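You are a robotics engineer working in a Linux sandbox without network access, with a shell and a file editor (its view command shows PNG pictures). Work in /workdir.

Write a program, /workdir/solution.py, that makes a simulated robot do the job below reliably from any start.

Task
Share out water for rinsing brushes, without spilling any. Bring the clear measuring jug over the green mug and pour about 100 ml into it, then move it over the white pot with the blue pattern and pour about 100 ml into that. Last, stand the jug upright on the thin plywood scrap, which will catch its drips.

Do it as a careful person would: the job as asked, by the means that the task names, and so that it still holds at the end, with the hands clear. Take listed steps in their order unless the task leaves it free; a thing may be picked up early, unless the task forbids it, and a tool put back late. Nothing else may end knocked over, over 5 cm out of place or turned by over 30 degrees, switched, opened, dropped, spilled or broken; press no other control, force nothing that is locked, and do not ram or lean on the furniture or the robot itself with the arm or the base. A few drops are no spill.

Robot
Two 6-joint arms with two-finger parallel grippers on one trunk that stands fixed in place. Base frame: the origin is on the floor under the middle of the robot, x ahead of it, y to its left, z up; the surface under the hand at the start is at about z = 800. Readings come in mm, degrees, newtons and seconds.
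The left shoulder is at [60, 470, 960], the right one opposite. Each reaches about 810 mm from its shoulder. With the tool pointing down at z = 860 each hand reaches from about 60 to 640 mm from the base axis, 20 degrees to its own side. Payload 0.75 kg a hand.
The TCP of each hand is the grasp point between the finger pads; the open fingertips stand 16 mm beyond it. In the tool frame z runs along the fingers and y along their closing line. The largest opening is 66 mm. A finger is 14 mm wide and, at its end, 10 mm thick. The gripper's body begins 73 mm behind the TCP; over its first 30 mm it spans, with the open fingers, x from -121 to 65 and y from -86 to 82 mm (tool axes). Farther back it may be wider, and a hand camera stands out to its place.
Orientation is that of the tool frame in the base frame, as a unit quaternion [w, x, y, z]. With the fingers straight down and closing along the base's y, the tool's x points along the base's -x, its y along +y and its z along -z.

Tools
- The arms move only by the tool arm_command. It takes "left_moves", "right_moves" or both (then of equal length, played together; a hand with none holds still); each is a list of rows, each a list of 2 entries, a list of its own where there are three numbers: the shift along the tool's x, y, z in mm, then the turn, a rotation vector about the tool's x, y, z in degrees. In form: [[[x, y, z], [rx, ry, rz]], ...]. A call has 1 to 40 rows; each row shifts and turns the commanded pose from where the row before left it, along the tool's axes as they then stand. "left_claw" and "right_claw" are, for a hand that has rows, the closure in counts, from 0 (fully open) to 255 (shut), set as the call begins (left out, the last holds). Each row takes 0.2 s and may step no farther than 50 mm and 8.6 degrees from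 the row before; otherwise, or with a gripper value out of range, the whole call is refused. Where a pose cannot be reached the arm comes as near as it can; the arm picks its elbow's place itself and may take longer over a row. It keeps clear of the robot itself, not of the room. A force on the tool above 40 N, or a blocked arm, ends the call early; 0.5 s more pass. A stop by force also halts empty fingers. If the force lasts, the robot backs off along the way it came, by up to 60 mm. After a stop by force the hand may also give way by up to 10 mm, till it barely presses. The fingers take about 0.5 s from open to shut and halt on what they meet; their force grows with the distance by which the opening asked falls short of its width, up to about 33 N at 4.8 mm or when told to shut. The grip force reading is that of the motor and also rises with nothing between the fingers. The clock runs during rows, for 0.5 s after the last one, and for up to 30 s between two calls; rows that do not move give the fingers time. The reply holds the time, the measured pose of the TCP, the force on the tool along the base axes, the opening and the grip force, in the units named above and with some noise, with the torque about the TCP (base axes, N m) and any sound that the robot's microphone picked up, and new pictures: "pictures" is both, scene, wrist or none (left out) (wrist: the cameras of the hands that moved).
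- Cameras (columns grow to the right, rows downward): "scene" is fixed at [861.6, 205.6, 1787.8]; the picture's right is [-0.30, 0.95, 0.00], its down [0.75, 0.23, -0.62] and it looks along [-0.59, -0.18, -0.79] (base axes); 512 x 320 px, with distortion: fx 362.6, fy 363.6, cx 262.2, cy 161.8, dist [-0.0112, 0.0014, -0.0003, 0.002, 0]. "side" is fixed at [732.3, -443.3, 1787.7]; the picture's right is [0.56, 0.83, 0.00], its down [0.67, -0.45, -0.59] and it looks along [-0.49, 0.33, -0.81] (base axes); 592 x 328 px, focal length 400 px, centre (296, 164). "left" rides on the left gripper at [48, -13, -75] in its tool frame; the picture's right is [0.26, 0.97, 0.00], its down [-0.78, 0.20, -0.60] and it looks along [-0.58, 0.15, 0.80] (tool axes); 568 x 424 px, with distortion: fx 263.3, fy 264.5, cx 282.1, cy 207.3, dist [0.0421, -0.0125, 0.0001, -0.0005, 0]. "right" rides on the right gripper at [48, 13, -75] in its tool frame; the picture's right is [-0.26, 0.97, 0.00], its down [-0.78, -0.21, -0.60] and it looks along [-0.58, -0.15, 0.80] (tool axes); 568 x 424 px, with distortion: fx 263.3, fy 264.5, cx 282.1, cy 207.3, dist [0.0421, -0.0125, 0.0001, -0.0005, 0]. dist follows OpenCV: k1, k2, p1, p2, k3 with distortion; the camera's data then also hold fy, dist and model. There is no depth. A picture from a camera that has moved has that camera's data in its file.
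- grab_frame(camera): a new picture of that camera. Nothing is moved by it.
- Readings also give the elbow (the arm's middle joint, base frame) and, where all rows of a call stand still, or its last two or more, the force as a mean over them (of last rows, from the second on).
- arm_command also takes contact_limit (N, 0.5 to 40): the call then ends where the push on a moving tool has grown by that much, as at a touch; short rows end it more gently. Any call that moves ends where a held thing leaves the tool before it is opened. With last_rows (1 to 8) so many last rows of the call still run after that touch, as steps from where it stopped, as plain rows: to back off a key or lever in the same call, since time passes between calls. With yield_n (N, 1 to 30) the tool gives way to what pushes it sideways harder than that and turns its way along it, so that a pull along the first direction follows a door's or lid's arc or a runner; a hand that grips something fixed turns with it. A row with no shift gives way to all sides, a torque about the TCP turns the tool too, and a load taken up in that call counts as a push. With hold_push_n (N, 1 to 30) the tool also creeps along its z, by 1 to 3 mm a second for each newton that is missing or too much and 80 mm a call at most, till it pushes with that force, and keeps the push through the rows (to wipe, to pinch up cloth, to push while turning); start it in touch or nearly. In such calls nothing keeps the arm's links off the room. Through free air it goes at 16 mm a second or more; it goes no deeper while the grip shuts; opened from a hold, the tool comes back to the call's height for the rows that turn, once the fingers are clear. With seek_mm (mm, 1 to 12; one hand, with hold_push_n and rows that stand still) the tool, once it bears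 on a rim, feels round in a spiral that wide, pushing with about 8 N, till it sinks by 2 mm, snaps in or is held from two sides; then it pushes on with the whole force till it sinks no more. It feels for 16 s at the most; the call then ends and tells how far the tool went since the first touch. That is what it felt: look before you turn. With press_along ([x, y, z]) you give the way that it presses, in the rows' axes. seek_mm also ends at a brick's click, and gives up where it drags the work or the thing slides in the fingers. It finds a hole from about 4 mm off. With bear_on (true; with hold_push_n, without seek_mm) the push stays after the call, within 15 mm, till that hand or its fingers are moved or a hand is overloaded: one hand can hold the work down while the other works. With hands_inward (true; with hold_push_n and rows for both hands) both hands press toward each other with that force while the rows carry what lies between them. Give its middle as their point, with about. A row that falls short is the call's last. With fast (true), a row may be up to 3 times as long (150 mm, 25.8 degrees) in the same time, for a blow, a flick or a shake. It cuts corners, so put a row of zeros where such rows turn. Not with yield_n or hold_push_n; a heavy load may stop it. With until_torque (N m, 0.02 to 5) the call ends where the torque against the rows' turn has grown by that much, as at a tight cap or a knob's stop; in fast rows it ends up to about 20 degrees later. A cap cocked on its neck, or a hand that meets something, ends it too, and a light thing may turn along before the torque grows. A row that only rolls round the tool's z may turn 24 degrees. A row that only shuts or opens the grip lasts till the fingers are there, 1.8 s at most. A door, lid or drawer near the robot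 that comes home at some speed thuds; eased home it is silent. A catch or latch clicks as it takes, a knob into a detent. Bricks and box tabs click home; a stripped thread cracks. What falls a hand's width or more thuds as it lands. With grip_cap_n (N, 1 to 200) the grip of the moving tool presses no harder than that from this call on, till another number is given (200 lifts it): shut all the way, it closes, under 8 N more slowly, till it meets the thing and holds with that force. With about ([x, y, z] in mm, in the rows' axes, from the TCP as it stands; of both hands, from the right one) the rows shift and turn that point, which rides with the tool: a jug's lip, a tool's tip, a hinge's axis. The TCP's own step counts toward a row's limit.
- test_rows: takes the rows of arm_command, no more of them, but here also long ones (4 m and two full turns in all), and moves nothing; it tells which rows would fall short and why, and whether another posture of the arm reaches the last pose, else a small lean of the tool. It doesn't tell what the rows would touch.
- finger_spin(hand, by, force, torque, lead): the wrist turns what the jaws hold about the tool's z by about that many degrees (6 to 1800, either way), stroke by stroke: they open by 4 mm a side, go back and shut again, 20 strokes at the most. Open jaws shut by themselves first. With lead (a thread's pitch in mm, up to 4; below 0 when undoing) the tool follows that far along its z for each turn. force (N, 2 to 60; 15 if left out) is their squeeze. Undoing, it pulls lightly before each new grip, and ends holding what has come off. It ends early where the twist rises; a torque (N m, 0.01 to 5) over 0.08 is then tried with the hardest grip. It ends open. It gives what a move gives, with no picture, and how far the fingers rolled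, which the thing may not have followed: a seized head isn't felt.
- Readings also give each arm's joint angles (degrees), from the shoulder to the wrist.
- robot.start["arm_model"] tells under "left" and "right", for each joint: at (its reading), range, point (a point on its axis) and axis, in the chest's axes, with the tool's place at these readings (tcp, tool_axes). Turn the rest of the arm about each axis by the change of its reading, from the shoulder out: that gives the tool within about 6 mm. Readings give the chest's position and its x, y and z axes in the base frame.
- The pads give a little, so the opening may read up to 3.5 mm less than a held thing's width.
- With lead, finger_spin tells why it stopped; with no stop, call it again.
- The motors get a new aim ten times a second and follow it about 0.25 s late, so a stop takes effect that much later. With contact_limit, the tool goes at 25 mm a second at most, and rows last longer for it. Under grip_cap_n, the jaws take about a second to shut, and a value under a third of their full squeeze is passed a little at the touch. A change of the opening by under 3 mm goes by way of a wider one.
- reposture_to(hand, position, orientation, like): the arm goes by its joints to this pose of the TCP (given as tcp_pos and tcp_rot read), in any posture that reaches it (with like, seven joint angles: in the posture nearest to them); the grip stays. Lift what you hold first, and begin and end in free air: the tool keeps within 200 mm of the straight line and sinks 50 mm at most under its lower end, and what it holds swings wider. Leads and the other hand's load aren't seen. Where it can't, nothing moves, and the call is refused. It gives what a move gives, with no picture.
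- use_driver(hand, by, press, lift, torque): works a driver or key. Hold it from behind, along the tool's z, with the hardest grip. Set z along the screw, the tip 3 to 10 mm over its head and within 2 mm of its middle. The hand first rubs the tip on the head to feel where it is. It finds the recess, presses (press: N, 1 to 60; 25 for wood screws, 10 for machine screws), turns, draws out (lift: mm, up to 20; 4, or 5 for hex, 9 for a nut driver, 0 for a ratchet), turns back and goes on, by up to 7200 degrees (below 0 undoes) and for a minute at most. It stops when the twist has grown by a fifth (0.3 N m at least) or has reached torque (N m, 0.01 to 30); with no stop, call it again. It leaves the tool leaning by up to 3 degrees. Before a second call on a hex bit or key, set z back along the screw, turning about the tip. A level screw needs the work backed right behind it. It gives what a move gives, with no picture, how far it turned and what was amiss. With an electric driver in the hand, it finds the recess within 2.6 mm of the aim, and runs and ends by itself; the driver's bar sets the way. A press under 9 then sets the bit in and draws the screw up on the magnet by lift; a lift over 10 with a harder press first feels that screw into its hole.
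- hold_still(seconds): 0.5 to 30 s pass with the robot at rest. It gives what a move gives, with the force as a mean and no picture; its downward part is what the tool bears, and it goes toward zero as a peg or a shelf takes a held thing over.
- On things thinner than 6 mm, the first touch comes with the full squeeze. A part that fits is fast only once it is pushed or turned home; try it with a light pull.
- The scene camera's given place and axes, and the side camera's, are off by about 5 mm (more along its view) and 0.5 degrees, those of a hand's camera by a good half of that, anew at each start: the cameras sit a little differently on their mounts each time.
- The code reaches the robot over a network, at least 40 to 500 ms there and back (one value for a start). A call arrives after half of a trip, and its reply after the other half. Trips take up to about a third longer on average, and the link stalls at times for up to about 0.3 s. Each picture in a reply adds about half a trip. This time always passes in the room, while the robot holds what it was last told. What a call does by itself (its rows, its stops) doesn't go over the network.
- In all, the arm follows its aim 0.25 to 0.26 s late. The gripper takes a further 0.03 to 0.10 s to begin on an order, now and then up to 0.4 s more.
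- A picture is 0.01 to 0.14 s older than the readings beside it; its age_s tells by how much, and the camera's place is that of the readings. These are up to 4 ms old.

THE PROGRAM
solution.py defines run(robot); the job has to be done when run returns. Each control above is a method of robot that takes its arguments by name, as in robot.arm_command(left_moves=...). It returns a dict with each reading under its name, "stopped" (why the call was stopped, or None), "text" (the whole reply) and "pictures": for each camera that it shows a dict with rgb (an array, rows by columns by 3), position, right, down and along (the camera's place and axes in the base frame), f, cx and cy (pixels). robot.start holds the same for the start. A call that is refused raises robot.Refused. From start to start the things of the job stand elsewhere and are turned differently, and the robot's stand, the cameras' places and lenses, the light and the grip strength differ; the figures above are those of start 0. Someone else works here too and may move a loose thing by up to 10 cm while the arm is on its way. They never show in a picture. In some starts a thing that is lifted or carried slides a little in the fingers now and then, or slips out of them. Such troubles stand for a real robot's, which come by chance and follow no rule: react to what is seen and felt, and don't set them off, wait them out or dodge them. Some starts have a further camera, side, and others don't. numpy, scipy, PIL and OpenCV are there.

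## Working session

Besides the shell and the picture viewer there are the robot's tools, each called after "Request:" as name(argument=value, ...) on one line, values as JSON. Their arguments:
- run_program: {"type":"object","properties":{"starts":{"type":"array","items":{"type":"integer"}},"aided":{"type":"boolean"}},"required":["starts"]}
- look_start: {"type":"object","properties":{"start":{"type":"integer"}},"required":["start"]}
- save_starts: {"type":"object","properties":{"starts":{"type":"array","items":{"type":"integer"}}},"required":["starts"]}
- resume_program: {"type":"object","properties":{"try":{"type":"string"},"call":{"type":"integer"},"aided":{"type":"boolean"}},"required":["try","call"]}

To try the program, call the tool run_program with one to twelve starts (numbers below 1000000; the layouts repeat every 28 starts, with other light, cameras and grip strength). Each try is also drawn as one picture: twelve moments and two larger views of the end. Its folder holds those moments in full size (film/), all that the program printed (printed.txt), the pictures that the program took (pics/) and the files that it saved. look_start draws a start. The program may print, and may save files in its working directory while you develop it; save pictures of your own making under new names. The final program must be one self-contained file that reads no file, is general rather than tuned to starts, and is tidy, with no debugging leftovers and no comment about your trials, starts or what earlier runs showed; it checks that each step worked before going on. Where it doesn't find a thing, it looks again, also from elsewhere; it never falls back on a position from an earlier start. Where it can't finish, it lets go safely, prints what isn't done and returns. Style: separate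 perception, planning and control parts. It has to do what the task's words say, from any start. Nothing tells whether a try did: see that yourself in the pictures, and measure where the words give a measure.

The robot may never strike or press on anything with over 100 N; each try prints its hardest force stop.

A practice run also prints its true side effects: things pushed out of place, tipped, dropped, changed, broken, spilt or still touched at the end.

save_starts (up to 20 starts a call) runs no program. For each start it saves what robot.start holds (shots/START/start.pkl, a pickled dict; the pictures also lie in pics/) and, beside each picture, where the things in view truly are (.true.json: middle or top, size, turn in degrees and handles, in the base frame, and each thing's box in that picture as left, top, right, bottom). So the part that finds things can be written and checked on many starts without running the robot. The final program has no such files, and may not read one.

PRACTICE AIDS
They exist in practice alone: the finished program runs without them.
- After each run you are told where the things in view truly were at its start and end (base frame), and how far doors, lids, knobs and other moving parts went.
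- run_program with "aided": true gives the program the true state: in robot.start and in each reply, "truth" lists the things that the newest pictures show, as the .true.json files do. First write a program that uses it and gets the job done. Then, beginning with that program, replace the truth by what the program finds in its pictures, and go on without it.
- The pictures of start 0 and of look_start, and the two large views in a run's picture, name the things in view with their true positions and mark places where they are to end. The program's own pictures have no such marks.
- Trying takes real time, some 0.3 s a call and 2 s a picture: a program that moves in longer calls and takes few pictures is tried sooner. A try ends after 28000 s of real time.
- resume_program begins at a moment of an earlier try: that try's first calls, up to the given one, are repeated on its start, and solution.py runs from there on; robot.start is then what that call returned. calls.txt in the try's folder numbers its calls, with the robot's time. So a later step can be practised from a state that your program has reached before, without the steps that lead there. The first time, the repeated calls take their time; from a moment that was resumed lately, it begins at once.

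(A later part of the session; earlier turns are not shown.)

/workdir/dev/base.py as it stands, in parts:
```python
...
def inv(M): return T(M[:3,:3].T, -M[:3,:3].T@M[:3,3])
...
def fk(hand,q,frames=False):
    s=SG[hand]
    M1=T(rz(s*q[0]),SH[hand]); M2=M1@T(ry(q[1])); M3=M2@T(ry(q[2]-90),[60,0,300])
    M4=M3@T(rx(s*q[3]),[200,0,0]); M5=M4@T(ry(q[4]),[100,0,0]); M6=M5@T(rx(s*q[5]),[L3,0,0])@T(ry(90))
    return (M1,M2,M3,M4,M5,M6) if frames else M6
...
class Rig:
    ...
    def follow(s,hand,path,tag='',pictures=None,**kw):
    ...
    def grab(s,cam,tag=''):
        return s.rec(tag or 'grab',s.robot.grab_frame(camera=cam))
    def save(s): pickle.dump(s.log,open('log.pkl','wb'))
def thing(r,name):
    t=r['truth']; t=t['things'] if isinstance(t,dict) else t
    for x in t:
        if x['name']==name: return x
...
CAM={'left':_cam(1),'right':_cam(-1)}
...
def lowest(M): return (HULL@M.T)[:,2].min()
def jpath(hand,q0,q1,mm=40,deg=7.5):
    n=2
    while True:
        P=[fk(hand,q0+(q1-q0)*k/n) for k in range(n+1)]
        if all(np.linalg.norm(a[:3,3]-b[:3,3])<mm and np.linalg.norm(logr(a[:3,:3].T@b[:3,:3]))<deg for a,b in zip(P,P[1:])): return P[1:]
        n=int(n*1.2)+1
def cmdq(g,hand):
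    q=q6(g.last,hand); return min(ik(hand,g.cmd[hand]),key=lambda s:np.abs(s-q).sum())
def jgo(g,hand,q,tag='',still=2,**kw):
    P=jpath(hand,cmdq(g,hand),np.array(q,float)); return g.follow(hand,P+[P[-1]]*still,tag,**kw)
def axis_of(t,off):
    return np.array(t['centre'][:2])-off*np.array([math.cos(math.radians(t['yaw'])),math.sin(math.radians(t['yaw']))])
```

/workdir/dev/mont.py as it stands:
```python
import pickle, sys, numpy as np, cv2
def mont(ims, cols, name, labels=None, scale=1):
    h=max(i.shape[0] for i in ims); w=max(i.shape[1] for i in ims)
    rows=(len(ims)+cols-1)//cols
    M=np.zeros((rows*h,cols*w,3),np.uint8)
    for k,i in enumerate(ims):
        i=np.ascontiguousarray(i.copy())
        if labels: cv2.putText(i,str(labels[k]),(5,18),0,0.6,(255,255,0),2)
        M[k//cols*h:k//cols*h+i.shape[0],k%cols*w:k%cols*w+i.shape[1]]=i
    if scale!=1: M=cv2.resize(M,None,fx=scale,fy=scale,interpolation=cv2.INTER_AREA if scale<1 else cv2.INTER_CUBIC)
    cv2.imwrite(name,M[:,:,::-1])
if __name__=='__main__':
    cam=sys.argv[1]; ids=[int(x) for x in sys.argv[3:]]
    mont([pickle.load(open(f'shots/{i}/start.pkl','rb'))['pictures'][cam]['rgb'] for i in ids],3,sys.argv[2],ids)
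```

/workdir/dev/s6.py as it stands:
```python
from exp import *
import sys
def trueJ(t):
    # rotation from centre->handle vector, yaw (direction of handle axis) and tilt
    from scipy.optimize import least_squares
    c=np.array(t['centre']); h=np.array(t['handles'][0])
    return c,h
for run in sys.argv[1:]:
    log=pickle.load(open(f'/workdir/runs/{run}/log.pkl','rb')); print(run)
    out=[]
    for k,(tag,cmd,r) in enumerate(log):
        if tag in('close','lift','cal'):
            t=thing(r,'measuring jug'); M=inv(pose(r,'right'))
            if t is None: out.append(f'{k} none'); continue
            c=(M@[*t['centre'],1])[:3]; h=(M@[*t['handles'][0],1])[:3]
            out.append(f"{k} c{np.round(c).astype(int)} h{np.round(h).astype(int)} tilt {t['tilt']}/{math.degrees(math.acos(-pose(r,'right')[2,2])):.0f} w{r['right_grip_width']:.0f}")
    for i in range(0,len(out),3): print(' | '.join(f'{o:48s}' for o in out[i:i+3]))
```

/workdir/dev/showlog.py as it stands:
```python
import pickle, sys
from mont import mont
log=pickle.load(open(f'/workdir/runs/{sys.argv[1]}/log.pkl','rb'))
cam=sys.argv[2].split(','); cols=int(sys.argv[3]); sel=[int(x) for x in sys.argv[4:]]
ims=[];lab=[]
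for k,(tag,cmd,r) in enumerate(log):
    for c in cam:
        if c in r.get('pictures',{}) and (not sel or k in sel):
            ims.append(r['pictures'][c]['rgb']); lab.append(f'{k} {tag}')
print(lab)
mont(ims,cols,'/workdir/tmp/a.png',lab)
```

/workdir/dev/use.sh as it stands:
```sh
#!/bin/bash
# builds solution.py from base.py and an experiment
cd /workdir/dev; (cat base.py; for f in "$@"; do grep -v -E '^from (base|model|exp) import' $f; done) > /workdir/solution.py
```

```bash
cd /workdir/dev; python s6.py 008_start9 008_start14 008_start21 | cut -c1-160 | head -40; cat geo0.py geo1.py
```

```text
008_start9
5 c[-79   7  36] h[ 2  8 28] tilt 1/1 w22        | 6 c[-80   5  37] h[ 0  7 29] tilt 4/3 w22        | 8 c[-74   0  47] h[ 6  1 33] tilt 44/40 w22     
9 c[-76   0  38] h[ 4  1 23] tilt 32/38 w22      | 10 c[-68   2  43] h[10  2 26] tilt 39/39 w22     | 11 c[-60  -1  44] h[17  1 20] tilt 26/23 w22    
12 c[-65  -1  48] h[12  0 22] tilt 43/30 w22     | 13 c[-71  -1  42] h[ 7  1 26] tilt 19/22 w22     | 14 c[-63   2  44] h[13  4 16] tilt 29/39 w22    
15 c[-19   2  73] h[32  4 10] tilt 25/23 w22     | 16 c[-16  -9  75] h[26 -2  6] tilt 56/32 w22     | 17 c[-11  -6  82] h[29  1 13] tilt 45/11 w22    
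18 c[-19  -4  83] h[30  1 19] tilt 60/15 w22     | 19 c[-16  -9  84] h[31 -5 20] tilt 64/40 w22     | 20 c[-3 -6 88] h[37  0 18] tilt 32/41 w22       
21 c[-3 -5 84] h[31  1 11] tilt 43/16 w22        | 22 c[ 1  5 81] h[39  3 10] tilt 58/11 w22        | 23 c[-5 -8 76] h[32 -1  5] tilt 51/23 w22       
24 c[-1  1 82] h[38  1 12] tilt 62/29 w22        | 25 c[ 5 11 74] h[38  8  1] tilt 33/33 w22        | 26 c[10  6 87] h[40  7 12] tilt 63/40 w22       
27 c[ 5  2 81] h[35  5  5] tilt 47/20 w22        | 28 c[13 -6 87] h[35  1 10] tilt 42/28 w22        | 29 c[ 19 -11  72] h[41 -5 -5] tilt 87/40 w22    
30 c[ 3  3 75] h[33  6  0] tilt 32/33 w22        | 31 c[18 -6 76] h[38 -1 -3] tilt 87/19 w22        | 32 c[19  2 91] h[37  3 12] tilt 43/41 w22       
33 c[ 6 -1 84] h[34  5  9] tilt 40/34 w22        | 34 c[  9 -10  78] h[31 -4  1] tilt 66/26 w22     | 35 c[ 7 -1 81] h[35  3  5] tilt 36/36 w22       
36 c[10  1 82] h[39  4  6] tilt 40/35 w22        | 37 c[ 19 -12  71] h[37 -7 -7] tilt 103/32 w22    | 38 c[ 18 -12  71] h[37 -7 -8] tilt 103/32 w22   
39 c[ 6 -8 75] h[32 -1  0] tilt 69/24 w22        | 40 c[20 -8 83] h[40  1  6] tilt 65/16 w22        | 41 c[18 -4 86] h[39  3  8] tilt 69/28 w22       
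42 c[13 -9 77] h[31  2  0] tilt 64/14 w22        | 43 c[30 -6 70] h[ 39  -1 -10] tilt 97/31 w22     | 44 c[18 -9 75] h[36  2 -2] tilt 48/29 w22       
008_start14
5 c[-80   0  36] h[ 0  2 29] tilt 1/1 w22        | 6 c[-79   0  39] h[ 1  3 29] tilt 4/3 w22        | 8 c[-78  -1  42] h[ 3  1 30] tilt 43/40 w22     
9 c[-72  -2  48] h[ 5  1 27] tilt 28/38 w22      | 10 c[-68  -2  53] h[ 8  1 27] tilt 40/39 w22     | 11 c[-64  -2  55] h[11  0 26] tilt 23/23 w22    
12 c[-66  -3  54] h[10  1 26] tilt 45/30 w22     | 13 c[-69  -1  53] h[ 8  1 27] tilt 19/22 w22     | 14 c[-52   0  65] h[16  2 23] tilt 19/39 w22    
15 c[-11   1  83] h[29  2 13] tilt 34/23 w22     | 16 c[-10  -3  83] h[28 -1 12] tilt 59/32 w22     | 17 c[-10  -2  85] h[29  0 14] tilt 48/11 w22    
18 c[-11   0  86] h[29  1 15] tilt 67/15 w22     | 19 c[-11  -2  85] h[29  0 15] tilt 70/40 w22     | 20 c[-9 -2 86] h[30  0 16] tilt 33/41 w22       
21 c[-10  -1  85] h[28  1 15] tilt 40/16 w22     | 22 c[-8  2 84] h[31  2 13] tilt 56/11 w22        | 23 c[-11  -2  83] h[28  1 13] tilt 49/23 w22    
24 c[-9  1 84] h[30  1 14] tilt 61/29 w22        | 25 c[-9  2 82] h[30  3 12] tilt 29/34 w22        | 26 c[-10   2  86] h[29  3 15] tilt 58/40 w22    
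27 c[-11   1  84] h[28  3 14] tilt 39/20 w22     | 28 c[-10  -2  86] h[28  0 15] tilt 30/28 w22     | 29 c[-7 -4 82] h[30 -1 12] tilt 77/39 w22       
30 c[-11   0  83] h[29  2 13] tilt 25/33 w22     | 31 c[-7 -3 83] h[30  0 12] tilt 74/19 w22        | 32 c[-7 -2 87] h[30  0 15] tilt 33/40 w22       
33 c[-11  -1  85] h[28  2 14] tilt 33/34 w22     | 34 c[-10  -3  83] h[28 -1 13] tilt 55/26 w22     | 35 c[-10   0  83] h[28  2 13] tilt 29/36 w22    
36 c[-10   0  84] h[29  1 14] tilt 34/35 w22     | 37 c[-7 -4 83] h[29 -2 11] tilt 90/32 w22        | 38 c[-7 -4 83] h[30 -2 11] tilt 90/32 w22       
39 c[-11  -2  83] h[28  1 12] tilt 61/24 w22     | 40 c[ 35 -82  12] h[31 -1 10] tilt 66/16 w10     | 41 c[ 35 -82  13] h[31 -1 11] tilt 69/28 w10    
42 c[ 33 -83  10] h[29 -2  9] tilt 64/14 w10     | 43 c[ 35 -84  10] h[32 -4  7] tilt 90/32 w10     | 44 c[ 33 -83  10] h[30 -2  8] tilt 47/29 w10    
008_start21
5 c[-82   5  33] h[-2 -4 28] tilt 5/1 w22        | 6 c[-82  -2  34] h[-2 -5 28] tilt 6/3 w22        | 8 c[-88  11  37] h[-7  6 37] tilt 35/40 w22     
9 c[-72   3  45] h[ 7 -2 29] tilt 30/37 w22      | 10 c[-65   2  52] h[13 -4 33] tilt 35/39 w22     | 11 c[-64   9  46] h[12  6 22] tilt 25/23 w22    
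12 c[-63   5  54] h[13  0 28] tilt 45/30 w22     | 13 c[-46  -1  68] h[22 -3 25] tilt 21/21 w22     | 14 c[ 7  3 70] h[38  0 -5] tilt 30/39 w21       
15 c[25 -4 72] h[42  0 -7] tilt 53/23 w22        | 16 c[35 -7 73] h[41 -4 -7] tilt 80/33 w22        | 17 c[37 -5 76] h[40 -3 -4] tilt 73/11 w22       
18 c[ 24 -13  80] h[37 -5  2] tilt 86/15 w22     | 19 c[ 30 -19  86] h[ 42 -11   7] tilt 82/41 w22  | 20 c[ 41 -11  86] h[46 -5  5] tilt 49/42 w22    
21 c[ 35 -16  79] h[ 43 -10  -2] tilt 64/17 w22  | 22 c[23  0 80] h[41  0  1] tilt 71/11 w22        | 23 c[ 29 -15  72] h[39 -7 -8] tilt 70/24 w22    
24 c[26 -8 84] h[43 -4  4] tilt 73/30 w22        | 25 c[22  1 74] h[38  2 -5] tilt 42/34 w22        | 26 c[ 22 -12  86] h[37 -7  7] tilt 68/41 w22    
27 c[ 22 -11  79] h[36 -5  0] tilt 57/21 w22     | 28 c[39 -9 83] h[43 -4  2] tilt 54/28 w22        | 29 c[ 39 -10  70] h[ 43  -8 -10] tilt 99/40 w22 
30 c[20 -9 74] h[35 -4 -5] tilt 45/33 w22        | 31 c[39 -3 69] h[ 42  -3 -11] tilt 99/19 w22     | 32 c[39  7 87] h[44  1  7] tilt 54/41 w22       
33 c[ 30 -16  82] h[40 -9  2] tilt 50/34 w22     | 34 c[ 38 -11  77] h[43 -9 -4] tilt 79/27 w22     | 35 c[30 -8 81] h[41 -2  1] tilt 46/36 w22       
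36 c[31 -7 82] h[43 -1  2] tilt 50/35 w22        | 37 c[42 -6 67] h[ 45  -8 -13] tilt 114/32 w22    | 38 c[42 -6 67] h[ 45  -8 -13] tilt 114/32 w22   
from base import *
from scipy.optimize import least_squares
from scipy.ndimage import map_coordinates, gaussian_filter
from mont import mont
class Cam:
    def __init__(s,p):
        s.rgb=p['rgb']; R=np.array([p['right'],p['down'],p['along']]).T; u,_,v=np.linalg.svd(R)
        s.M=T(u@v,p['position']); s.f=np.array([p['f'],p.get('fy',p['f'])]); s.c=np.array([p['cx'],p['cy']]); s.d=np.array(p.get('dist',np.zeros(5)),float)
    def proj(s,P,M=None):
        M=s.M if M is None else M
        X=(P-M[:3,3])@M[:3,:3]; x=X[...,0]/X[...,2]; y=X[...,1]/X[...,2]; r=np.minimum(x*x+y*y,3); k1,k2,p1,p2,k3=s.d
        return np.stack([x*k+2*p1*x*y+p2*(r+2*x*x),y*k+p1*(r+2*y*y)+2*p2*x*y],-1)*s.f+s.c
def ring(r,z,a):
    return np.stack([r*np.cos(a),r*np.sin(a),z+0*a],-1), np.stack([-np.sin(a),np.cos(a),0*a],-1)
def revolve(prof,eye,n=14):
    "silhouette of a surface of revolution; prof rows (r,z)"
    P=[];D=[]
    d=math.hypot(eye[0],eye[1]); a0=math.atan2(eye[1],eye[0])
    for (r0,z0),(r1,z1) in zip(prof,prof[1:]):
        k=(r1-r0)/(z1-z0); c=(r0+k*(eye[2]-z0))/d
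        if abs(c)>0.98: c=np.nan
        for sg in(-1,1):
            a=a0+sg*np.arccos(c); t=(np.arange(n)+.5)/n
            p,_=ring(r0+(r1-r0)*t,z0+(z1-z0)*t,np.full(n,a)); P.append(p); D.append(np.tile([k*np.cos(a),k*np.sin(a),1],(n,1)))
    return np.vstack(P),np.vstack(D)
def base_arc(r,z,rho,k,eye,a):
    "silhouette of rounded foot: torus with tube radius rho centred (r,z)"
    c,t=ring(r,z,a); e=np.stack([np.cos(a),np.sin(a),0*a],-1); v=eye-c
    vr=(v*e).sum(1); vz=v[:,2]; L=np.hypot(vr,vz); b=np.arctan2(vz,vr)-np.arccos(rho/L)
    ok=(b<-k)&(b>-np.pi/2)
    p=c+rho*(e*np.cos(b)[:,None]+np.array([0,0,1])*np.sin(b)[:,None]); p[~ok]=np.nan
    return p,t
G0=dict(R1=60,R0=50,rho=6,S=13,sw=0.33,hw=39,rw=51.5,hx=94,hb=124,hr=14,hend=42,hs=0,hy=11,ht=5,hby=11,hbt=6)
def jug(g,eye):
    out=[]
    a=np.linspace(-np.pi,np.pi,60,endpoint=False)+.02
    f=lambda a:ring(g['R1']-.8+g['S']*np.exp(-(a/g['sw'])**2),144.3,a)[0]
    p=f(a); t=f(a+1e-3)-p; t/=np.linalg.norm(t,axis=1)[:,None]
    nrm=np.cross(t,eye-p); nrm/=np.linalg.norm(nrm,axis=1)[:,None]
    er=np.stack([np.cos(a),np.sin(a),0*a],-1); k=(g['R1']-g['R0'])/145
    facing=((er-[0,0,k])*(eye-p)).sum(1)>0
    p=p+0.8*nrm; q=p.copy(); q[facing]=np.nan
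    out.append(('rimfar',q,t))
    p,t=revolve([(g['R0']+k*10,10),(g['R0']+k*135,135)],eye); p[(p[:,0]>0)&(np.abs(p[:,1])<0.75*p[:,0])&(p[:,2]>80)]=np.nan
    out.append(('side',p,t))
    a=np.linspace(-np.pi,np.pi,48,endpoint=False)
    out.append(('foot',)+base_arc(g['R0']+k*g['rho']-g['rho'],g['rho'],g['rho'],k,eye,a))
    out.append(('water',)+ring(g['rw'],g['hw'],a))
    # handle
    u=np.linspace(0,1,4); b=np.linspace(0,np.pi/2,5)[1:-1]; w=np.linspace(0,1,9)
    x0=-(g['hx']-g['hr']); z0=g['hb']-g['hr']
    X=np.r_[-64+(x0+64)*u, x0-g['hr']*np.sin(b), -g['hx']+g['hs']*w]; Z=np.r_[g['hb']+0*u, z0+g['hr']*np.cos(b), z0+(g['hend']+6-z0)*w]
    c=np.stack([X,0*X,Z],-1); t=np.gradient(c,axis=0); t/=np.linalg.norm(t,axis=1)[:,None]; n=np.cross(t,[0,1,0])
    A=np.r_[g['hby']+0*u,(g['hby']+g['hy'])/2+0*b,g['hy']+0*w]; B=np.r_[g['hbt']+0*u,(g['hbt']+g['ht'])/2+0*b,g['ht']+0*w]
    m=np.cross(t,eye-c); m/=np.linalg.norm(m,axis=1)[:,None]; my=m[:,1]; mn=(m*n).sum(1); h=np.hypot(A*my,B*mn)
    off=(A*A*my/h)[:,None]*np.array([0,1,0])+(B*B*mn/h)[:,None]*n
    out.append(('handle',np.vstack([c+off,c-off]),np.vstack([t,-t])))
    return out
def overlay(cam,M,parts,name=None,s=2.2,ctr=None,hits=None):
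    ctr=cam.proj(np.array([-10,0,80.]),M) if ctr is None else ctr
    A=np.array([[s,0,280-s*ctr[0]],[0,s,280-s*ctr[1]]])
    im=cv2.warpAffine(cam.rgb,A,(560,560),flags=cv2.INTER_CUBIC); im=(255*np.clip(im/200.,0,1)**0.8).astype(np.uint8)
    for nm,p,t in parts:
        for u in cam.proj(p[np.isfinite(p).all(1)],M)@A[:,:2].T+A[:,2]: cv2.circle(im,(int(u[0]*8),int(u[1]*8)),10,(255,0,0),-1,cv2.LINE_AA,3)
    return im
if __name__=='__main__':
    log=pickle.load(open('/workdir/runs/004_start18/log.pkl','rb'))
    j=thing(log[0][2],'measuring jug'); J=T(rz(j['yaw']+180),[*axis_of(j,14),800])
    ims=[]
    for k,c in [(12,'left'),(4,'right'),(3,'right'),(9,'right'),(8,'right'),(10,'right')]:
        cam=Cam(log[k][2]['pictures'][c]); M=inv(J)@cam.M
        ims.append(overlay(cam,M,jug(G0,M[:3,3])))
    mont(ims,3,'/workdir/tmp/a.png',scale=0.8)
    im=log[12][2]['pictures']['left']['rgb'].astype(float)
    for nm,(x,y) in dict(table=(175,60),injug=(225,80),water=(280,150),wring=(243,150)).items(): print(nm,im[y-2:y+3,x-2:x+3].mean((0,1)).round(),im[y-2:y+3,x-2:x+3].std((0,1)).round(1))
from geo0 import *
def feat(rgb):
    im=rgb.astype(np.float32); return cv2.GaussianBlur(im[...,2]-0.55*im[...,0],(0,0),0.7)
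def flat(parts):
    return np.vstack([p for n,p,t in parts]),np.vstack([t for n,p,t in parts]),np.concatenate([[n]*len(p) for n,p,t in parts])
def img_pts(cam,M,P,D,names):
    u=cam.proj(P,M); t=cam.proj(P+0.5*D,M)-u; t/=np.linalg.norm(t,axis=1)[:,None]+1e-9
    n=np.stack([-t[:,1],t[:,0]],-1)
    # inward normal
    c=np.where((names=='handle')[:,None],0,np.stack([0*P[:,2],0*P[:,2],np.where(names=='rimfar',100,np.where(names=='foot',30,P[:,2]))],-1))
    h=names=='handle'
    if h.any():
        Ph=P[h]; m=len(Ph)//2; mid=(Ph[:m]+Ph[m:])/2; c[h]=np.vstack([mid,mid])
    n*=np.sign(((cam.proj(c,M)-u)*n).sum(1))[:,None]
    return u,n,t
def profile(F,u,n,t,K,step=.5):
    s=np.arange(-K-1,K+1.01,step); acc=0
    for o in(-1.5,0,1.5):
        q=u[:,None]+n[:,None]*s[None,:,None]+o*t[:,None]
        acc=acc+cv2.remap(F,np.nan_to_num(q[...,0],nan=-9).astype(np.float32),np.nan_to_num(q[...,1],nan=-9).astype(np.float32),cv2.INTER_LINEAR,borderMode=cv2.BORDER_REPLICATE)/3
    return s[2:-2],acc[:,4:]-acc[:,:-4]
def match(F,u,n,t,sig):
    s,d=profile(F,u,n,t,max(3,int(3*sig)))
    pk=np.zeros_like(d,bool); pk[:,1:-1]=(d[:,1:-1]>d[:,:-2])&(d[:,1:-1]>=d[:,2:])
    sc=np.where(pk,np.tanh(np.maximum(d-1,0)/4)*np.exp(-.5*(s/sig/1.5)**2),0); i=np.clip(sc.argmax(1),1,len(s)-2); r=np.arange(len(u))
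    a,b,c=d[r,i-1],d[r,i],d[r,i+1]; off=s[i]+.5*np.clip(.5*(a-c)/(a-2*b+c-1e-9),-1,1)
    w=sc[r,i]*np.isfinite(u).all(1)*(u[:,0]>2)*(u[:,1]>2)*(u[:,0]<F.shape[1]-3)*(u[:,1]<F.shape[0]-3)
    return off,np.nan_to_num(w)
def delta(x): return T(rotv(x[:3]),x[3:6])
def coarse(cam,F,M,g):
    best=(-1e9,)
    gx=cv2.Sobel(cv2.GaussianBlur(F,(0,0),1),cv2.CV_32F,1,0)/4; gy=cv2.Sobel(cv2.GaussianBlur(F,(0,0),1),cv2.CV_32F,0,1)/4
    m=np.hypot(gx,gy)+2; gx/=m; gy/=m
    for dz in(-16,-8,0,8,16):
      for roll in (-4,0,4):
        M1=M@delta([0,0,roll,0,0,dz]); P,D,N=flat(jug(g,M1[:3,3])); u,n,t=img_pts(cam,M1,P,D,N); ok=np.isfinite(u).all(1)&np.isfinite(n).all(1); u=u[ok];n=n[ok]
        s=np.arange(-24,25); X=np.clip(np.round(u[:,0]).astype(int)[:,None,None]+s[None,None,:],0,F.shape[1]-1); Y=np.clip(np.round(u[:,1]).astype(int)[:,None,None]+s[None,:,None],0,F.shape[0]-1)
        sc=(np.maximum(gx[Y,X]*n[:,0,None,None]+gy[Y,X]*n[:,1,None,None],0)**2).sum(0); iy,ix=np.unravel_index(sc.argmax(),sc.shape)
        if sc.max()>best[0]: best=(sc.max(),M1@delta([np.degrees(s[iy]/263),-np.degrees(s[ix]/263),0,0,0,0]))
    return best[1]
if __name__=='__main__':
    views=[]
    for run in ('004_start18','003_start9'):
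        log=pickle.load(open(f'/workdir/runs/{run}/log.pkl','rb'))
        j=thing(log[0][2],'measuring jug'); J=T(rz(j['yaw']+180),[*axis_of(j,14),800])
        for k,(tag,cmd,r) in enumerate(log):
            if tag.startswith('look'):
                c=list(r['pictures'])[0]; cam=Cam(r['pictures'][c]); M=inv(J)@cam.M; F=feat(cam.rgb)
                views.append(dict(cam=cam,M0=M,F=F,M=coarse(cam,F,M,G0),k=k))
    g=dict(G0); free=['R0','rho','S','sw','hw','rw','hx','hb','hr','hs','hy','ht','hby','hbt']
    for it,sig in enumerate([3,3,2,2,1.5,1.5,1,1,1,.8,.8,.8]):
        for v in views:
            P,D,N=flat(jug(g,v['M'][:3,3])); u,n,t=img_pts(v['cam'],v['M'],P,D,N); off,w=match(v['F'],u,n,t,sig)
            v.update(tg=u+n*off[:,None],n=n,w=w,N=N,off=off)
        def res(v,g,x):
            M=v['M']@delta(x); P,D,N=flat(jug(g,M[:3,3])); r=np.nan_to_num(((v['cam'].proj(P,M)-v['tg'])*v['n']).sum(1))*np.sqrt(v['w'])/max(sig/2,.4)
            E=inv(v['M0'])@M
            return np.r_[r,logr(E[:3,:3])/3,E[:3,3]/6]
        nf=len(free); H=np.zeros((nf+6*len(views),)*2); b=np.zeros(len(H))
        for i,v in enumerate(views):
            r=res(v,g,np.zeros(6)); Jm=[(res(v,{**g,k:g[k]+.01},np.zeros(6))-r)/.01 for k in free]+[(res(v,g,e*.01)-r)/.01 for e in np.eye(6)]
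            Jm=np.array(Jm).T; Jm[np.abs(Jm).max(1)>300]=0; W=1/(1+(r/1.5)**2); W[-6:]=1; idx=np.r_[:nf,nf+6*i:nf+6*i+6]
            H[np.ix_(idx,idx)]+=Jm.T@(W[:,None]*Jm); b[idx]+=Jm.T@(W*r)
        H[:nf,:nf]+=np.eye(nf)*(1e6 if it<2 else .1)
        x=-np.linalg.solve(H,b)
        for k,d in zip(free,x): g[k]+=d
        for i,v in enumerate(views): v['M']=v['M']@delta(x[nf+6*i:nf+6*i+6])
    print({k:round(float(x),2) for k,x in g.items()})
    for v in views:
        E=v['M']@inv(v['M0']); print(v['k'],'rot',np.round(logr(E[:3,:3]),1),'dp',np.round(v['M'][:3,3]-v['M0'][:3,3],1),'good',int(((np.abs(v['off'])<.7)&(v['w']>.3)).sum()))
    pickle.dump((g,[(v['k'],v['M']) for v in views]),open('geo1.pkl','wb'))
    mont([overlay(v['cam'],v['M'],jug(g,v['M'][:3,3])) for v in [views[i] for i in (9,2,1,7,6,8)]],3,'/workdir/tmp/a.png',scale=.9)
```

View /workdir/start0/pics/000_scene.png

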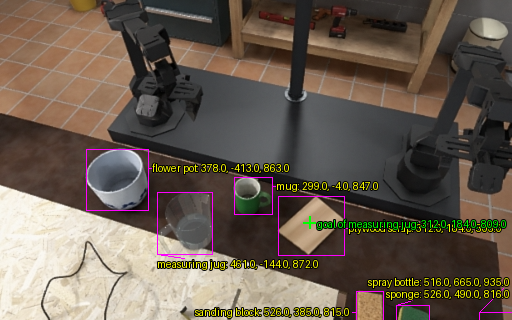

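```bash
cd /workdir/dev; cat > s7.py <<'E'
from base import *
import json,glob,collections
A=collections.defaultdict(list)
for s in range(28):
    seen={}
    for f in glob.glob(f'/workdir/shots/{s}/pics/*.true.json'):
        t=json.load(open(f)); t=t['things'] if isinstance(t,dict) else t
        for x in t: seen[x['name']]=x
    for n,x in seen.items(): A[n].append((s,x))
    g=lambda n:seen[n]
    j=g('measuring jug'); m=g('mug'); p=g('flower pot'); w=g('plywood scrap')
    print(s,'jug',np.round(axis_of(j,14)).astype(int),int(j['yaw']),'mug',np.round(axis_of(m,19)).astype(int),int(m['yaw']),'pot',[int(v) for v in p['centre'][:2]],'ply',[int(v) for v in w['centre'][:2]],int(w['yaw']))
for n,l in A.items():
    if 'centre' not in l[0][1]: print(n,l[0]); continue
    c=np.array([x['centre'] for s,x in l]); z=np.array([x['size'] for s,x in l]); print(n,len(l),c.min(0),c.max(0),z.min(0),z.max(0))
print(A['measuring jug'][0], A['plywood scrap'][0])
E
python s7.py; grep -h -o "gf [0-9.]*" /workdir/runs/00[678]*/printed.txt | sort | uniq -c | sort -k3 -n | tail -3; for r in 006_start18 008_start9 008_start14 008_start21; do grep -h "^lift" /workdir/runs/$r/printed.txt | grep -o "w [0-9.]* gf [0-9.]*" | head -1; done
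```

```text
0 jug [ 449 -137] -28 mug [300 -23] 93 pot [378, -413] ply [312, 184] 150
1 jug [ 459 -199] 104 mug [497  77] -69 pot [416, -515] ply [336, 112] 89
2 jug [469 -99] 121 mug [418 153] -80 pot [377, -433] ply [298, 170] -90
3 jug [ 505 -119] 46 mug [392  51] 5 pot [510, -333] ply [431, 253] -179
4 jug [465 -65] 163 mug [431 138] -77 pot [514, -278] ply [386, 325] 30
5 jug [ 441 -113] -68 mug [428 113] 92 pot [298, -395] ply [274, 67] 86
6 jug [ 401 -158] -125 mug [507 165] 113 pot [502, -383] ply [313, 163] 114
7 jug [348 -81] 148 mug [367 125] -98 pot [483, -357] ply [398, 290] -45
8 jug [455 -90] -141 mug [513 216] -153 pot [464, -382] ply [310, 145] -75
9 jug [ 350 -107] -151 mug [438  60] 172 pot [504, -359] ply [387, 242] 152
10 jug [ 565 -121] 164 mug [515  40] 162 pot [433, -325] ply [348, 159] -91
11 jug [311 -75] 100 mug [498  88] -50 pot [517, -347] ply [324, 154] -64
12 jug [522 -83] -98 mug [502 108] -109 pot [469, -431] ply [350, 146] 85
13 jug [452 -83] 79 mug [411 163] -86 pot [410, -359] ply [294, 170] -90
14 jug [ 341 -120] 179 mug [462  50] 80 pot [488, -397] ply [341, 82] -89
15 jug [427 -85] 156 mug [437  76] -6 pot [549, -400] ply [495, 291] 80
16 jug [335 -57] 77 mug [498 103] -104 pot [467, -394] ply [333, 205] -83
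17 jug [ 355 -115] 161 mug [466  40] 167 pot [440, -403] ply [364, 222] -174
18 jug [368 -78] -82 mug [504 127] 161 pot [338, -432] ply [322, 118] -80
19 jug [ 336 -133] -118 mug [510  40] 58 pot [432, -378] ply [337, 65] 170
20 jug [ 441 -209] 155 mug [508  16] 140 pot [376, -465] ply [354, 265] -45
21 jug [ 448 -124] -143 mug [468 124] 169 pot [422, -367] ply [302, 170] -90
22 jug [446 -11] -87 mug [549 174] -50 pot [483, -238] ply [384, 277] 98
23 jug [ 440 -209] 3 mug [404  26] -180 pot [432, -460] ply [435, 193] 108
24 jug [446 -97] -79 mug [346 123] -105 pot [498, -326] ply [382, 259] 176
25 jug [ 317 -192] -45 mug [489 -20] -22 pot [509, -446] ply [431, 144] 174
26 jug [ 419 -152] 79 mug [537  90] -126 pot [456, -379] ply [355, 170] -90
27 jug [ 468 -165] 171 mug [498  13] 125 pot [517, -397] ply [305, 80] 100
measuring jug 28 [ 309. -208.  872.] [552. -25. 872.] [173. 120. 145.] [173. 120. 145.]
mug 28 [299. -27. 847.] [561. 207. 847.] [116.  78.  95.] [116.  78.  95.]
flower pot 28 [ 298. -515.  863.] [ 549. -238.  863.] [164. 160. 125.] [164. 160. 125.]
plywood scrap 28 [274.  65. 803.] [495. 325. 803.] [175. 118.   6.] [175. 118.   6.]
spray bottle 6 [516. 630. 935.] [590. 665. 935.] [111.  58. 270.] [111.  58. 270.]
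      3 gf 33.7
      1 gf 33.8
      1 gf 33.9
w 9.6 gf 33.1
w 22.1 gf 32.5
w 21.6 gf 33.1
w 22.2 gf 32.7Traceback (most recent call last):
  File "/workdir/dev/s7.py", line 15, in <module>
    c=np.array([x['centre'] for s,x in l]); z=np.array([x['size'] for s,x in l]); print(n,len(l),c.min(0),c.max(0),z.min(0),z.max(0))
                                                        ~^^^^^^^^
KeyError: 'size'
```

```bash
cd /workdir/dev; python showlog.py 006_start18 scene 4 2>/dev/null | cut -c1-1200; cat mont.py
```

```text
['0 start', '7 in', '8 close', '9 lift', '10 wait', '11 tilt0', '12 tilt38', '13 tilt0', '14 down', '15 down', '17 out', '24 in', '25 close', '26 lift', '27 wait', '28 tilt0', '29 tilt38', '30 tilt0', '31 down', '32 down', '34 out', '41 in', '42 close', '43 lift', '44 wait', '45 tilt0', '46 tilt38', '47 tilt0', '48 down', '49 down', '51 out']
import pickle, sys, numpy as np, cv2
def mont(ims, cols, name, labels=None, scale=1):
    h=max(i.shape[0] for i in ims); w=max(i.shape[1] for i in ims)
    rows=(len(ims)+cols-1)//cols
    M=np.zeros((rows*h,cols*w,3),np.uint8)
    for k,i in enumerate(ims):
        i=np.ascontiguousarray(i.copy())
        if labels: cv2.putText(i,str(labels[k]),(5,18),0,0.6,(255,255,0),2)
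        M[k//cols*h:k//cols*h+i.shape[0],k%cols*w:k%cols*w+i.shape[1]]=i
    if scale!=1: M=cv2.resize(M,None,fx=scale,fy=scale,interpolation=cv2.INTER_AREA if scale<1 else cv2.INTER_CUBIC)
    cv2.imwrite(name,M[:,:,::-1])
if __name__=='__main__':
    cam=sys.argv[1]; ids=[int(x) for x in sys.argv[3:]]
    mont([pickle.load(open(f'shots/{i}/start.pkl','rb'))['pictures'][cam]['rgb'] for i in ids],3,sys.argv[2],ids)
```

```bash
cd /workdir/dev; sed -i "s/    if 'centre' not in l\[0\]\[1\]: print(n,l\[0\]); continue/    l=[e for e in l if 'size' in e[1] and 'centre' in e[1]]\n    if not l: continue/" s7.py; python s7.py | tail -n +33 | cut -c1-700; python - <<'E'
import pickle,sys
sys.path.insert(0,'/workdir/dev')
from mont import mont
S=[pickle.load(open(f'/workdir/shots/{i}/start.pkl','rb')) for i in (4,10,15,22)]
mont([s['pictures'][c]['rgb'] for s in S for c in ('scene','side')],2,'/workdir/tmp/a.png')
for s in S: print(s['left_tcp_pos'],s['right_tcp_pos'],s['chest position'],s['arm_model']['left'].keys() if isinstance(s['arm_model']['left'],dict) else '')
E
```

```text
spray bottle 6 [516. 630. 935.] [590. 665. 935.] [111.  58. 270.] [111.  58. 270.]
sanding block 4 [526. 358. 815.] [600. 385. 815.] [110.  62.  30.] [110.  62.  30.]
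glue bottle 1 [690. 658. 887.] [690. 658. 887.] [ 66.  42. 175.] [ 66.  42. 175.]
(0, {'name': 'measuring jug', 'centre': [461.0, -144.0, 872.0], 'size': [173.0, 120.0, 145.0], 'yaw': -28.0, 'tilt': 0, 'foot_top_z': [800.0, 945.0], 'handles': [[532.0, -181.0, 880.0]]}) (0, {'name': 'plywood scrap', 'centre': [312.0, 184.0, 803.0], 'size': [175.0, 118.0, 6.0], 'yaw': 150.0, 'tilt': 0, 'foot_top_z': [800.0, 806.0], 'box': [-16, -14, 94, 84]})
[263.0, 122.3, 1131.1] [268.8, -109.5, 1131.3] [0.2, 0.0, 960.0] dict_keys(['at', 'range', 'point', 'axis', 'slides', 'tcp', 'tool_axes'])
[279.5, 79.3, 1130.4] [302.7, -184.5, 1131.7] [0.1, 0.1, 960.1] dict_keys(['at', 'range', 'point', 'axis', 'slides', 'tcp', 'tool_axes'])
[263.5, 121.7, 1131.2] [271.4, -102.8, 1131.1] [0.0, 0.0, 960.0] dict_keys(['at', 'range', 'point', 'axis', 'slides', 'tcp', 'tool_axes'])
[309.4, 172.7, 1131.8] [279.9, -78.3, 1130.8] [0.0, -0.1, 960.0] dict_keys(['at', 'range', 'point', 'axis', 'slides', 'tcp', 'tool_axes'])
```

View /workdir/tmp/a.png

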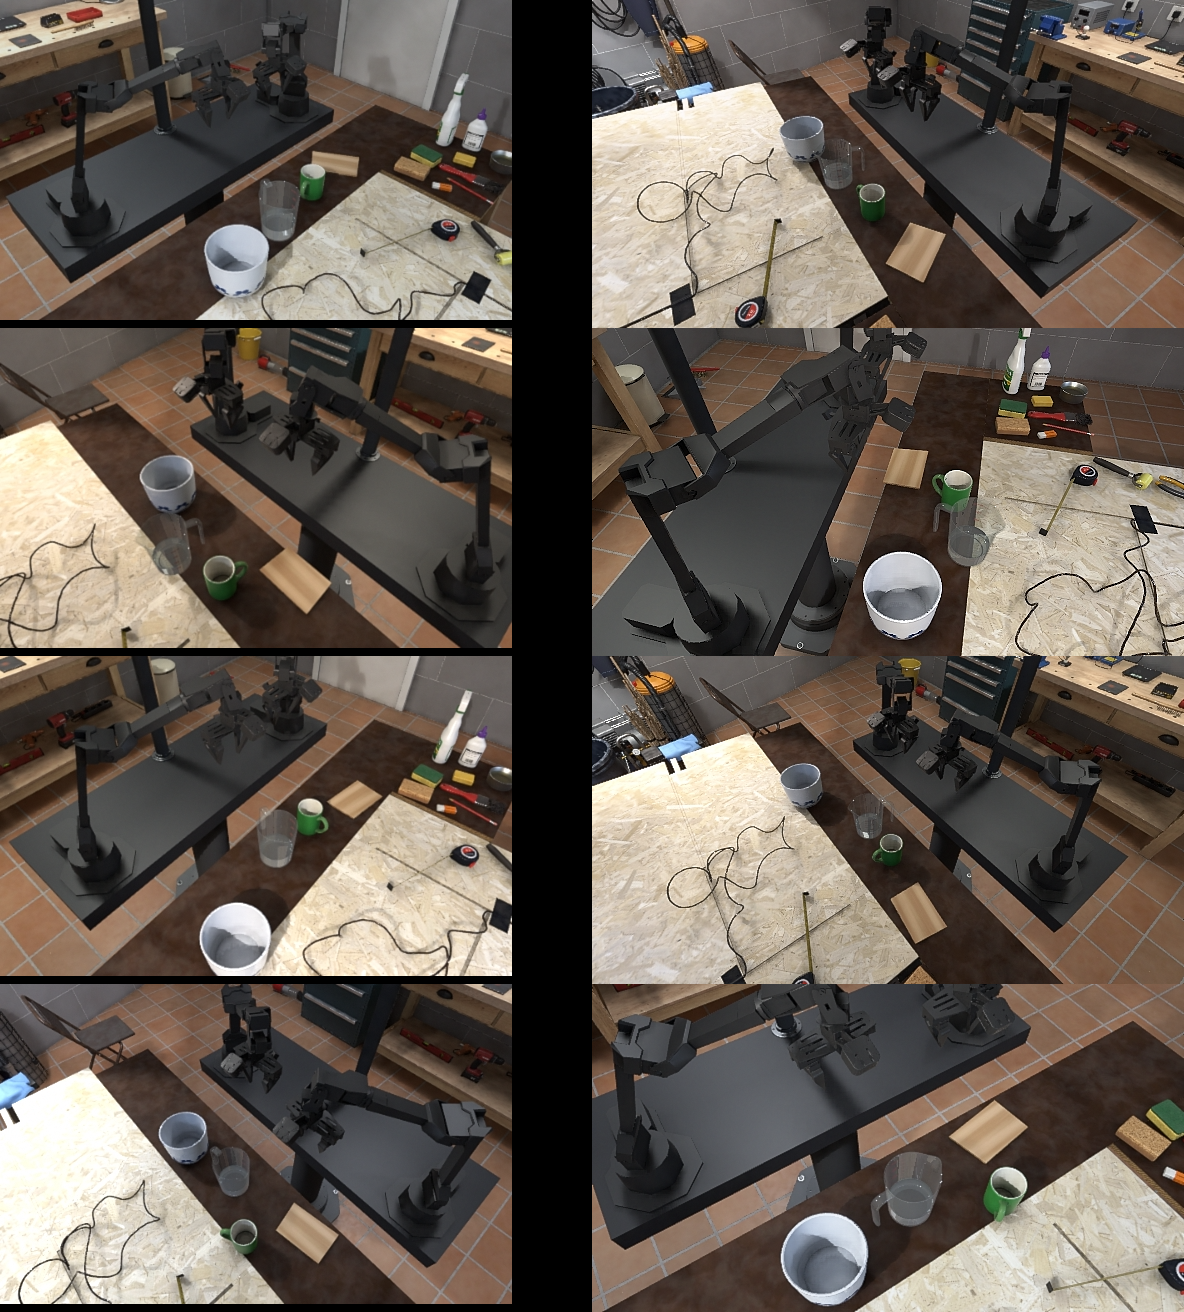

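```bash
cd /workdir/dev; python showlog.py 004_start18 left,right 3 3 4 8 9 10 12 | cut -c1-300; python - <<'E'
import pickle,json
log=pickle.load(open('/workdir/runs/004_start18/log.pkl','rb'))
print(log[4][2]['truth']); print({k:v for k,v in log[4][2]['pictures']['right'].items() if k!='rgb'})
E
ls /workdir/runs/004_start18/pics | head -8; cat /workdir/shots/0/pics/000_right.true.json | tr -d ' \n' | cut -c1-900
```

```text
['3 look60,60', '4 look30,45', '8 look180,70', '9 look120,45', '10 look90,45', '12 look-60,85']
[{'name': 'measuring jug', 'centre': [370.0, -92.0, 872.0], 'size': [173.0, 120.0, 145.0], 'yaw': -82.0, 'tilt': 0, 'foot_top_z': [800.0, 945.0], 'handles': [[381.0, -171.0, 880.0]]}, {'name': 'mug', 'centre': [486.0, 133.0, 847.0], 'size': [116.0, 78.0, 95.0], 'yaw': 161.0, 'tilt': 0, 'foot_top_z': [800.0, 895.0], 'handles': [[436.0, 151.0, 855.0]]}, {'name': 'flower pot', 'centre': [338.0, -432.0, 863.0], 'size': [164.0, 160.0, 125.0], 'yaw': 71.0, 'tilt': 0, 'foot_top_z': [800.0, 925.0]}, {'name': 'plywood scrap', 'centre': [322.0, 118.0, 803.0], 'size': [175.0, 118.0, 6.0], 'yaw': -80.0, 'tilt': 0, 'foot_top_z': [800.0, 806.0]}]
{'position': array([ 209.8, -168.9, 1039.8]), 'right': array([-0.4605,  0.8871,  0.0319]), 'down': array([0.485 , 0.2213, 0.8461]), 'along': array([ 0.7435,  0.4051, -0.5322]), 'f': 263.3, 'cx': 282.1, 'cy': 207.3, 'fy': 264.5, 'dist': array([ 0.0421, -0.0125,  0.0001, -0.0005,  0.    ]), 'model': 'radial', 'age_s': 0.049}
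000_left.json
000_left.png
000_right.json
000_right.png
000_scene.json
000_scene.png
000_side.json
000_side.png
{"time_s":0.0,"things":[{"name":"measuringjug","centre":[461.0,-144.0,872.0],"size":[173.0,120.0,145.0],"yaw":-28.0,"tilt":0,"foot_top_z":[800.0,945.0],"handles":[[532.0,-181.0,880.0]],"box":[301,139,404,267]},{"name":"mug","centre":[299.0,-4.0,847.0],"size":[116.0,78.0,95.0],"yaw":93.0,"tilt":0,"foot_top_z":[800.0,895.0],"handles":[[296.0,49.0,855.0]],"box":[373,-3,501,92]},{"name":"flowerpot","centre":[378.0,-413.0,863.0],"size":[164.0,160.0,125.0],"yaw":-159.0,"tilt":0,"foot_top_z":[800.0,925.0],"box":[40,127,201,265]},{"name":"plywoodscrap","centre":[312.0,184.0,803.0],"size":[175.0,118.0,6.0],"yaw":150.0,"tilt":0,"foot_top_z":[800.0,806.0],"box":[485,-14,579,84]},{"name":"spraybottle","centre":[516.0,665.0,935.0],"size":[111.0,58.0,270.0],"yaw":-80.0,"tilt":0,"foot_top_z":[800.0,1070.0]},{"name":"sponge","centre":[526.0,490.0,816.0],"corners":[[568.0,456.0,803.0],[573.0,516.0,803.0]
```

View /workdir/tmp/a.png

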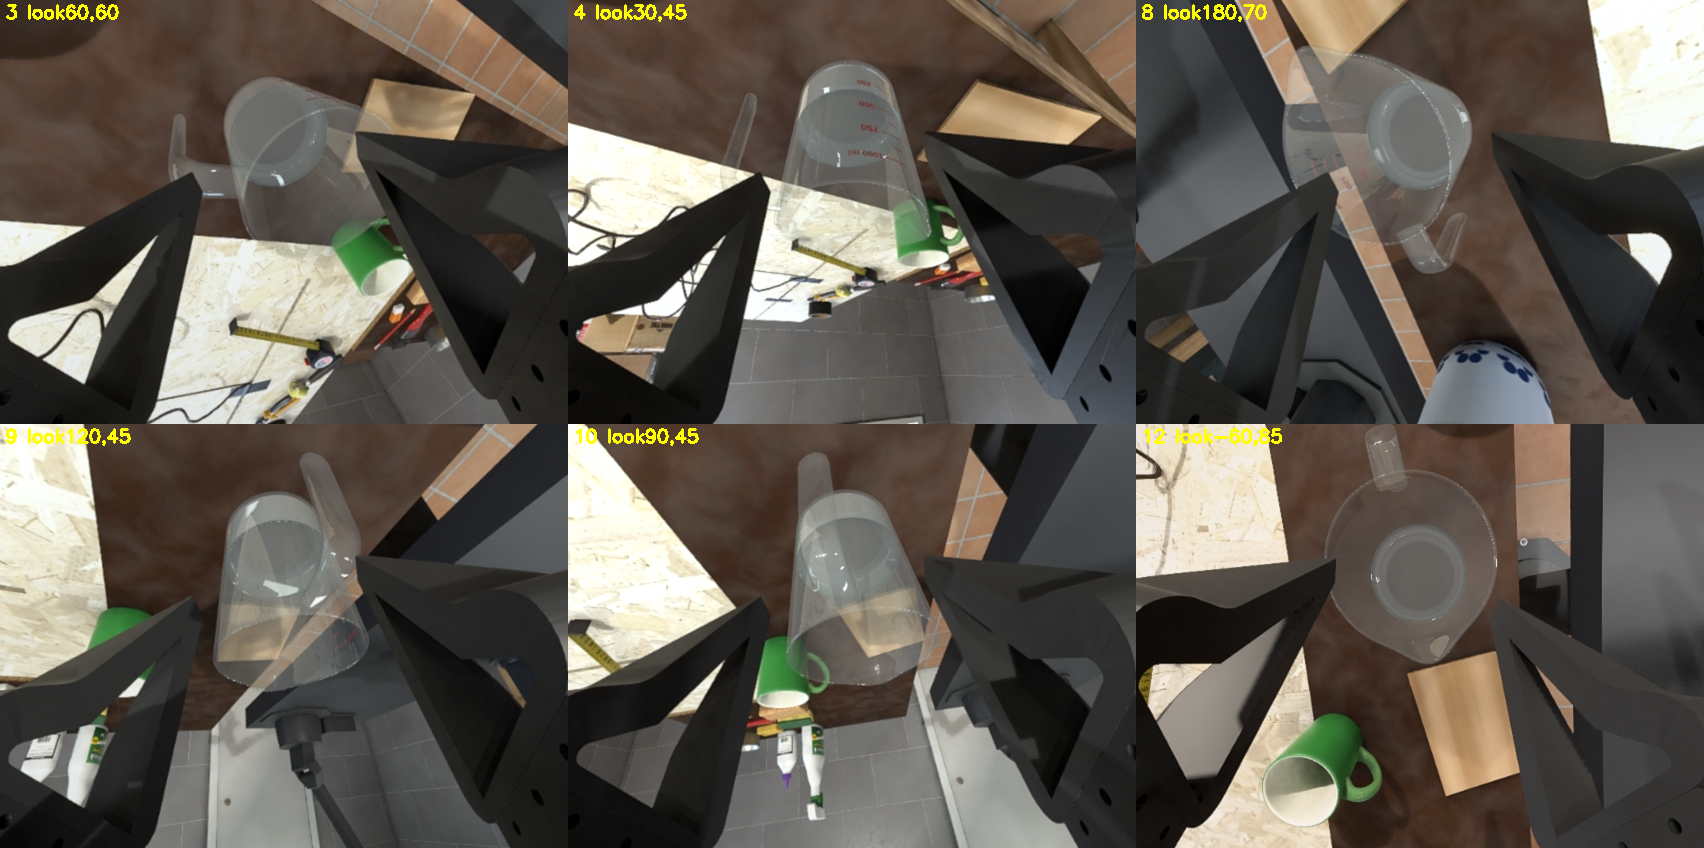

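```bash
cd /workdir/dev; cat > e7.py <<'E'
from exp import *
def run(robot):
    g=Rig(robot); rng=np.random.default_rng(int(abs(robot.start['right_tcp_pos'][1])*10))
    import builtins; pr=builtins.print; builtins.print=lambda *a,**k:None
    PARK=[0,-30,95,0,100,0]
    jgo(g,'left',PARK,'park'); r=jgo(g,'right',PARK,'park',pictures='scene'); g.grab('side')
    C={n:np.array(thing(r,n)['centre']) for n in('mug','flower pot','plywood scrap','measuring jug')}
    for H in ('right','left'):
        n=0; tries=0
        while n<26 and tries<200000:
            tries+=1
            q=np.array([rng.uniform(-5,75),rng.uniform(-30,55),rng.uniform(30,130),rng.uniform(-120,120),rng.uniform(-70,118),rng.uniform(-150,150)])
            M=fk(H,q); K=inv(M@CAM[H])
            def ok(q):
                F=fk(H,q,True); P=F[-1]
                return lowest(P)>990 and F[4][2,3]>1030 and P[0,3]>230 and (P[1,3]<250 if H=='right' else -250<P[1,3]<400) and F[4][0,3]>150
            if not ok(q): continue
            v=0
            for nm,c in C.items():
                X=(K@[*c,1])[:3]; u=X[:2]/X[2]*263
                if 0<X[2]<520 and -160<u[1] and abs(u[0])<230 and (u[1]<-60 or (abs(u[0])<55 and u[1]<150)): v+=1 if nm!='measuring jug' else .6
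            if v<1.5: continue
            q0=cmdq(g,H)
            if not all(ok(q0+(q-q0)*t) for t in np.linspace(.1,1,12)): continue
            P=jpath(H,q0,q); g.follow(H,P+[P[-1]]*3,'cal',pictures='wrist'); n+=1
        pr(H,n,tries)
        jgo(g,H,PARK,'park')
    builtins.print=pr
    g.save()
E
./use.sh exp.py e7.py
```

```text
(no output)
```

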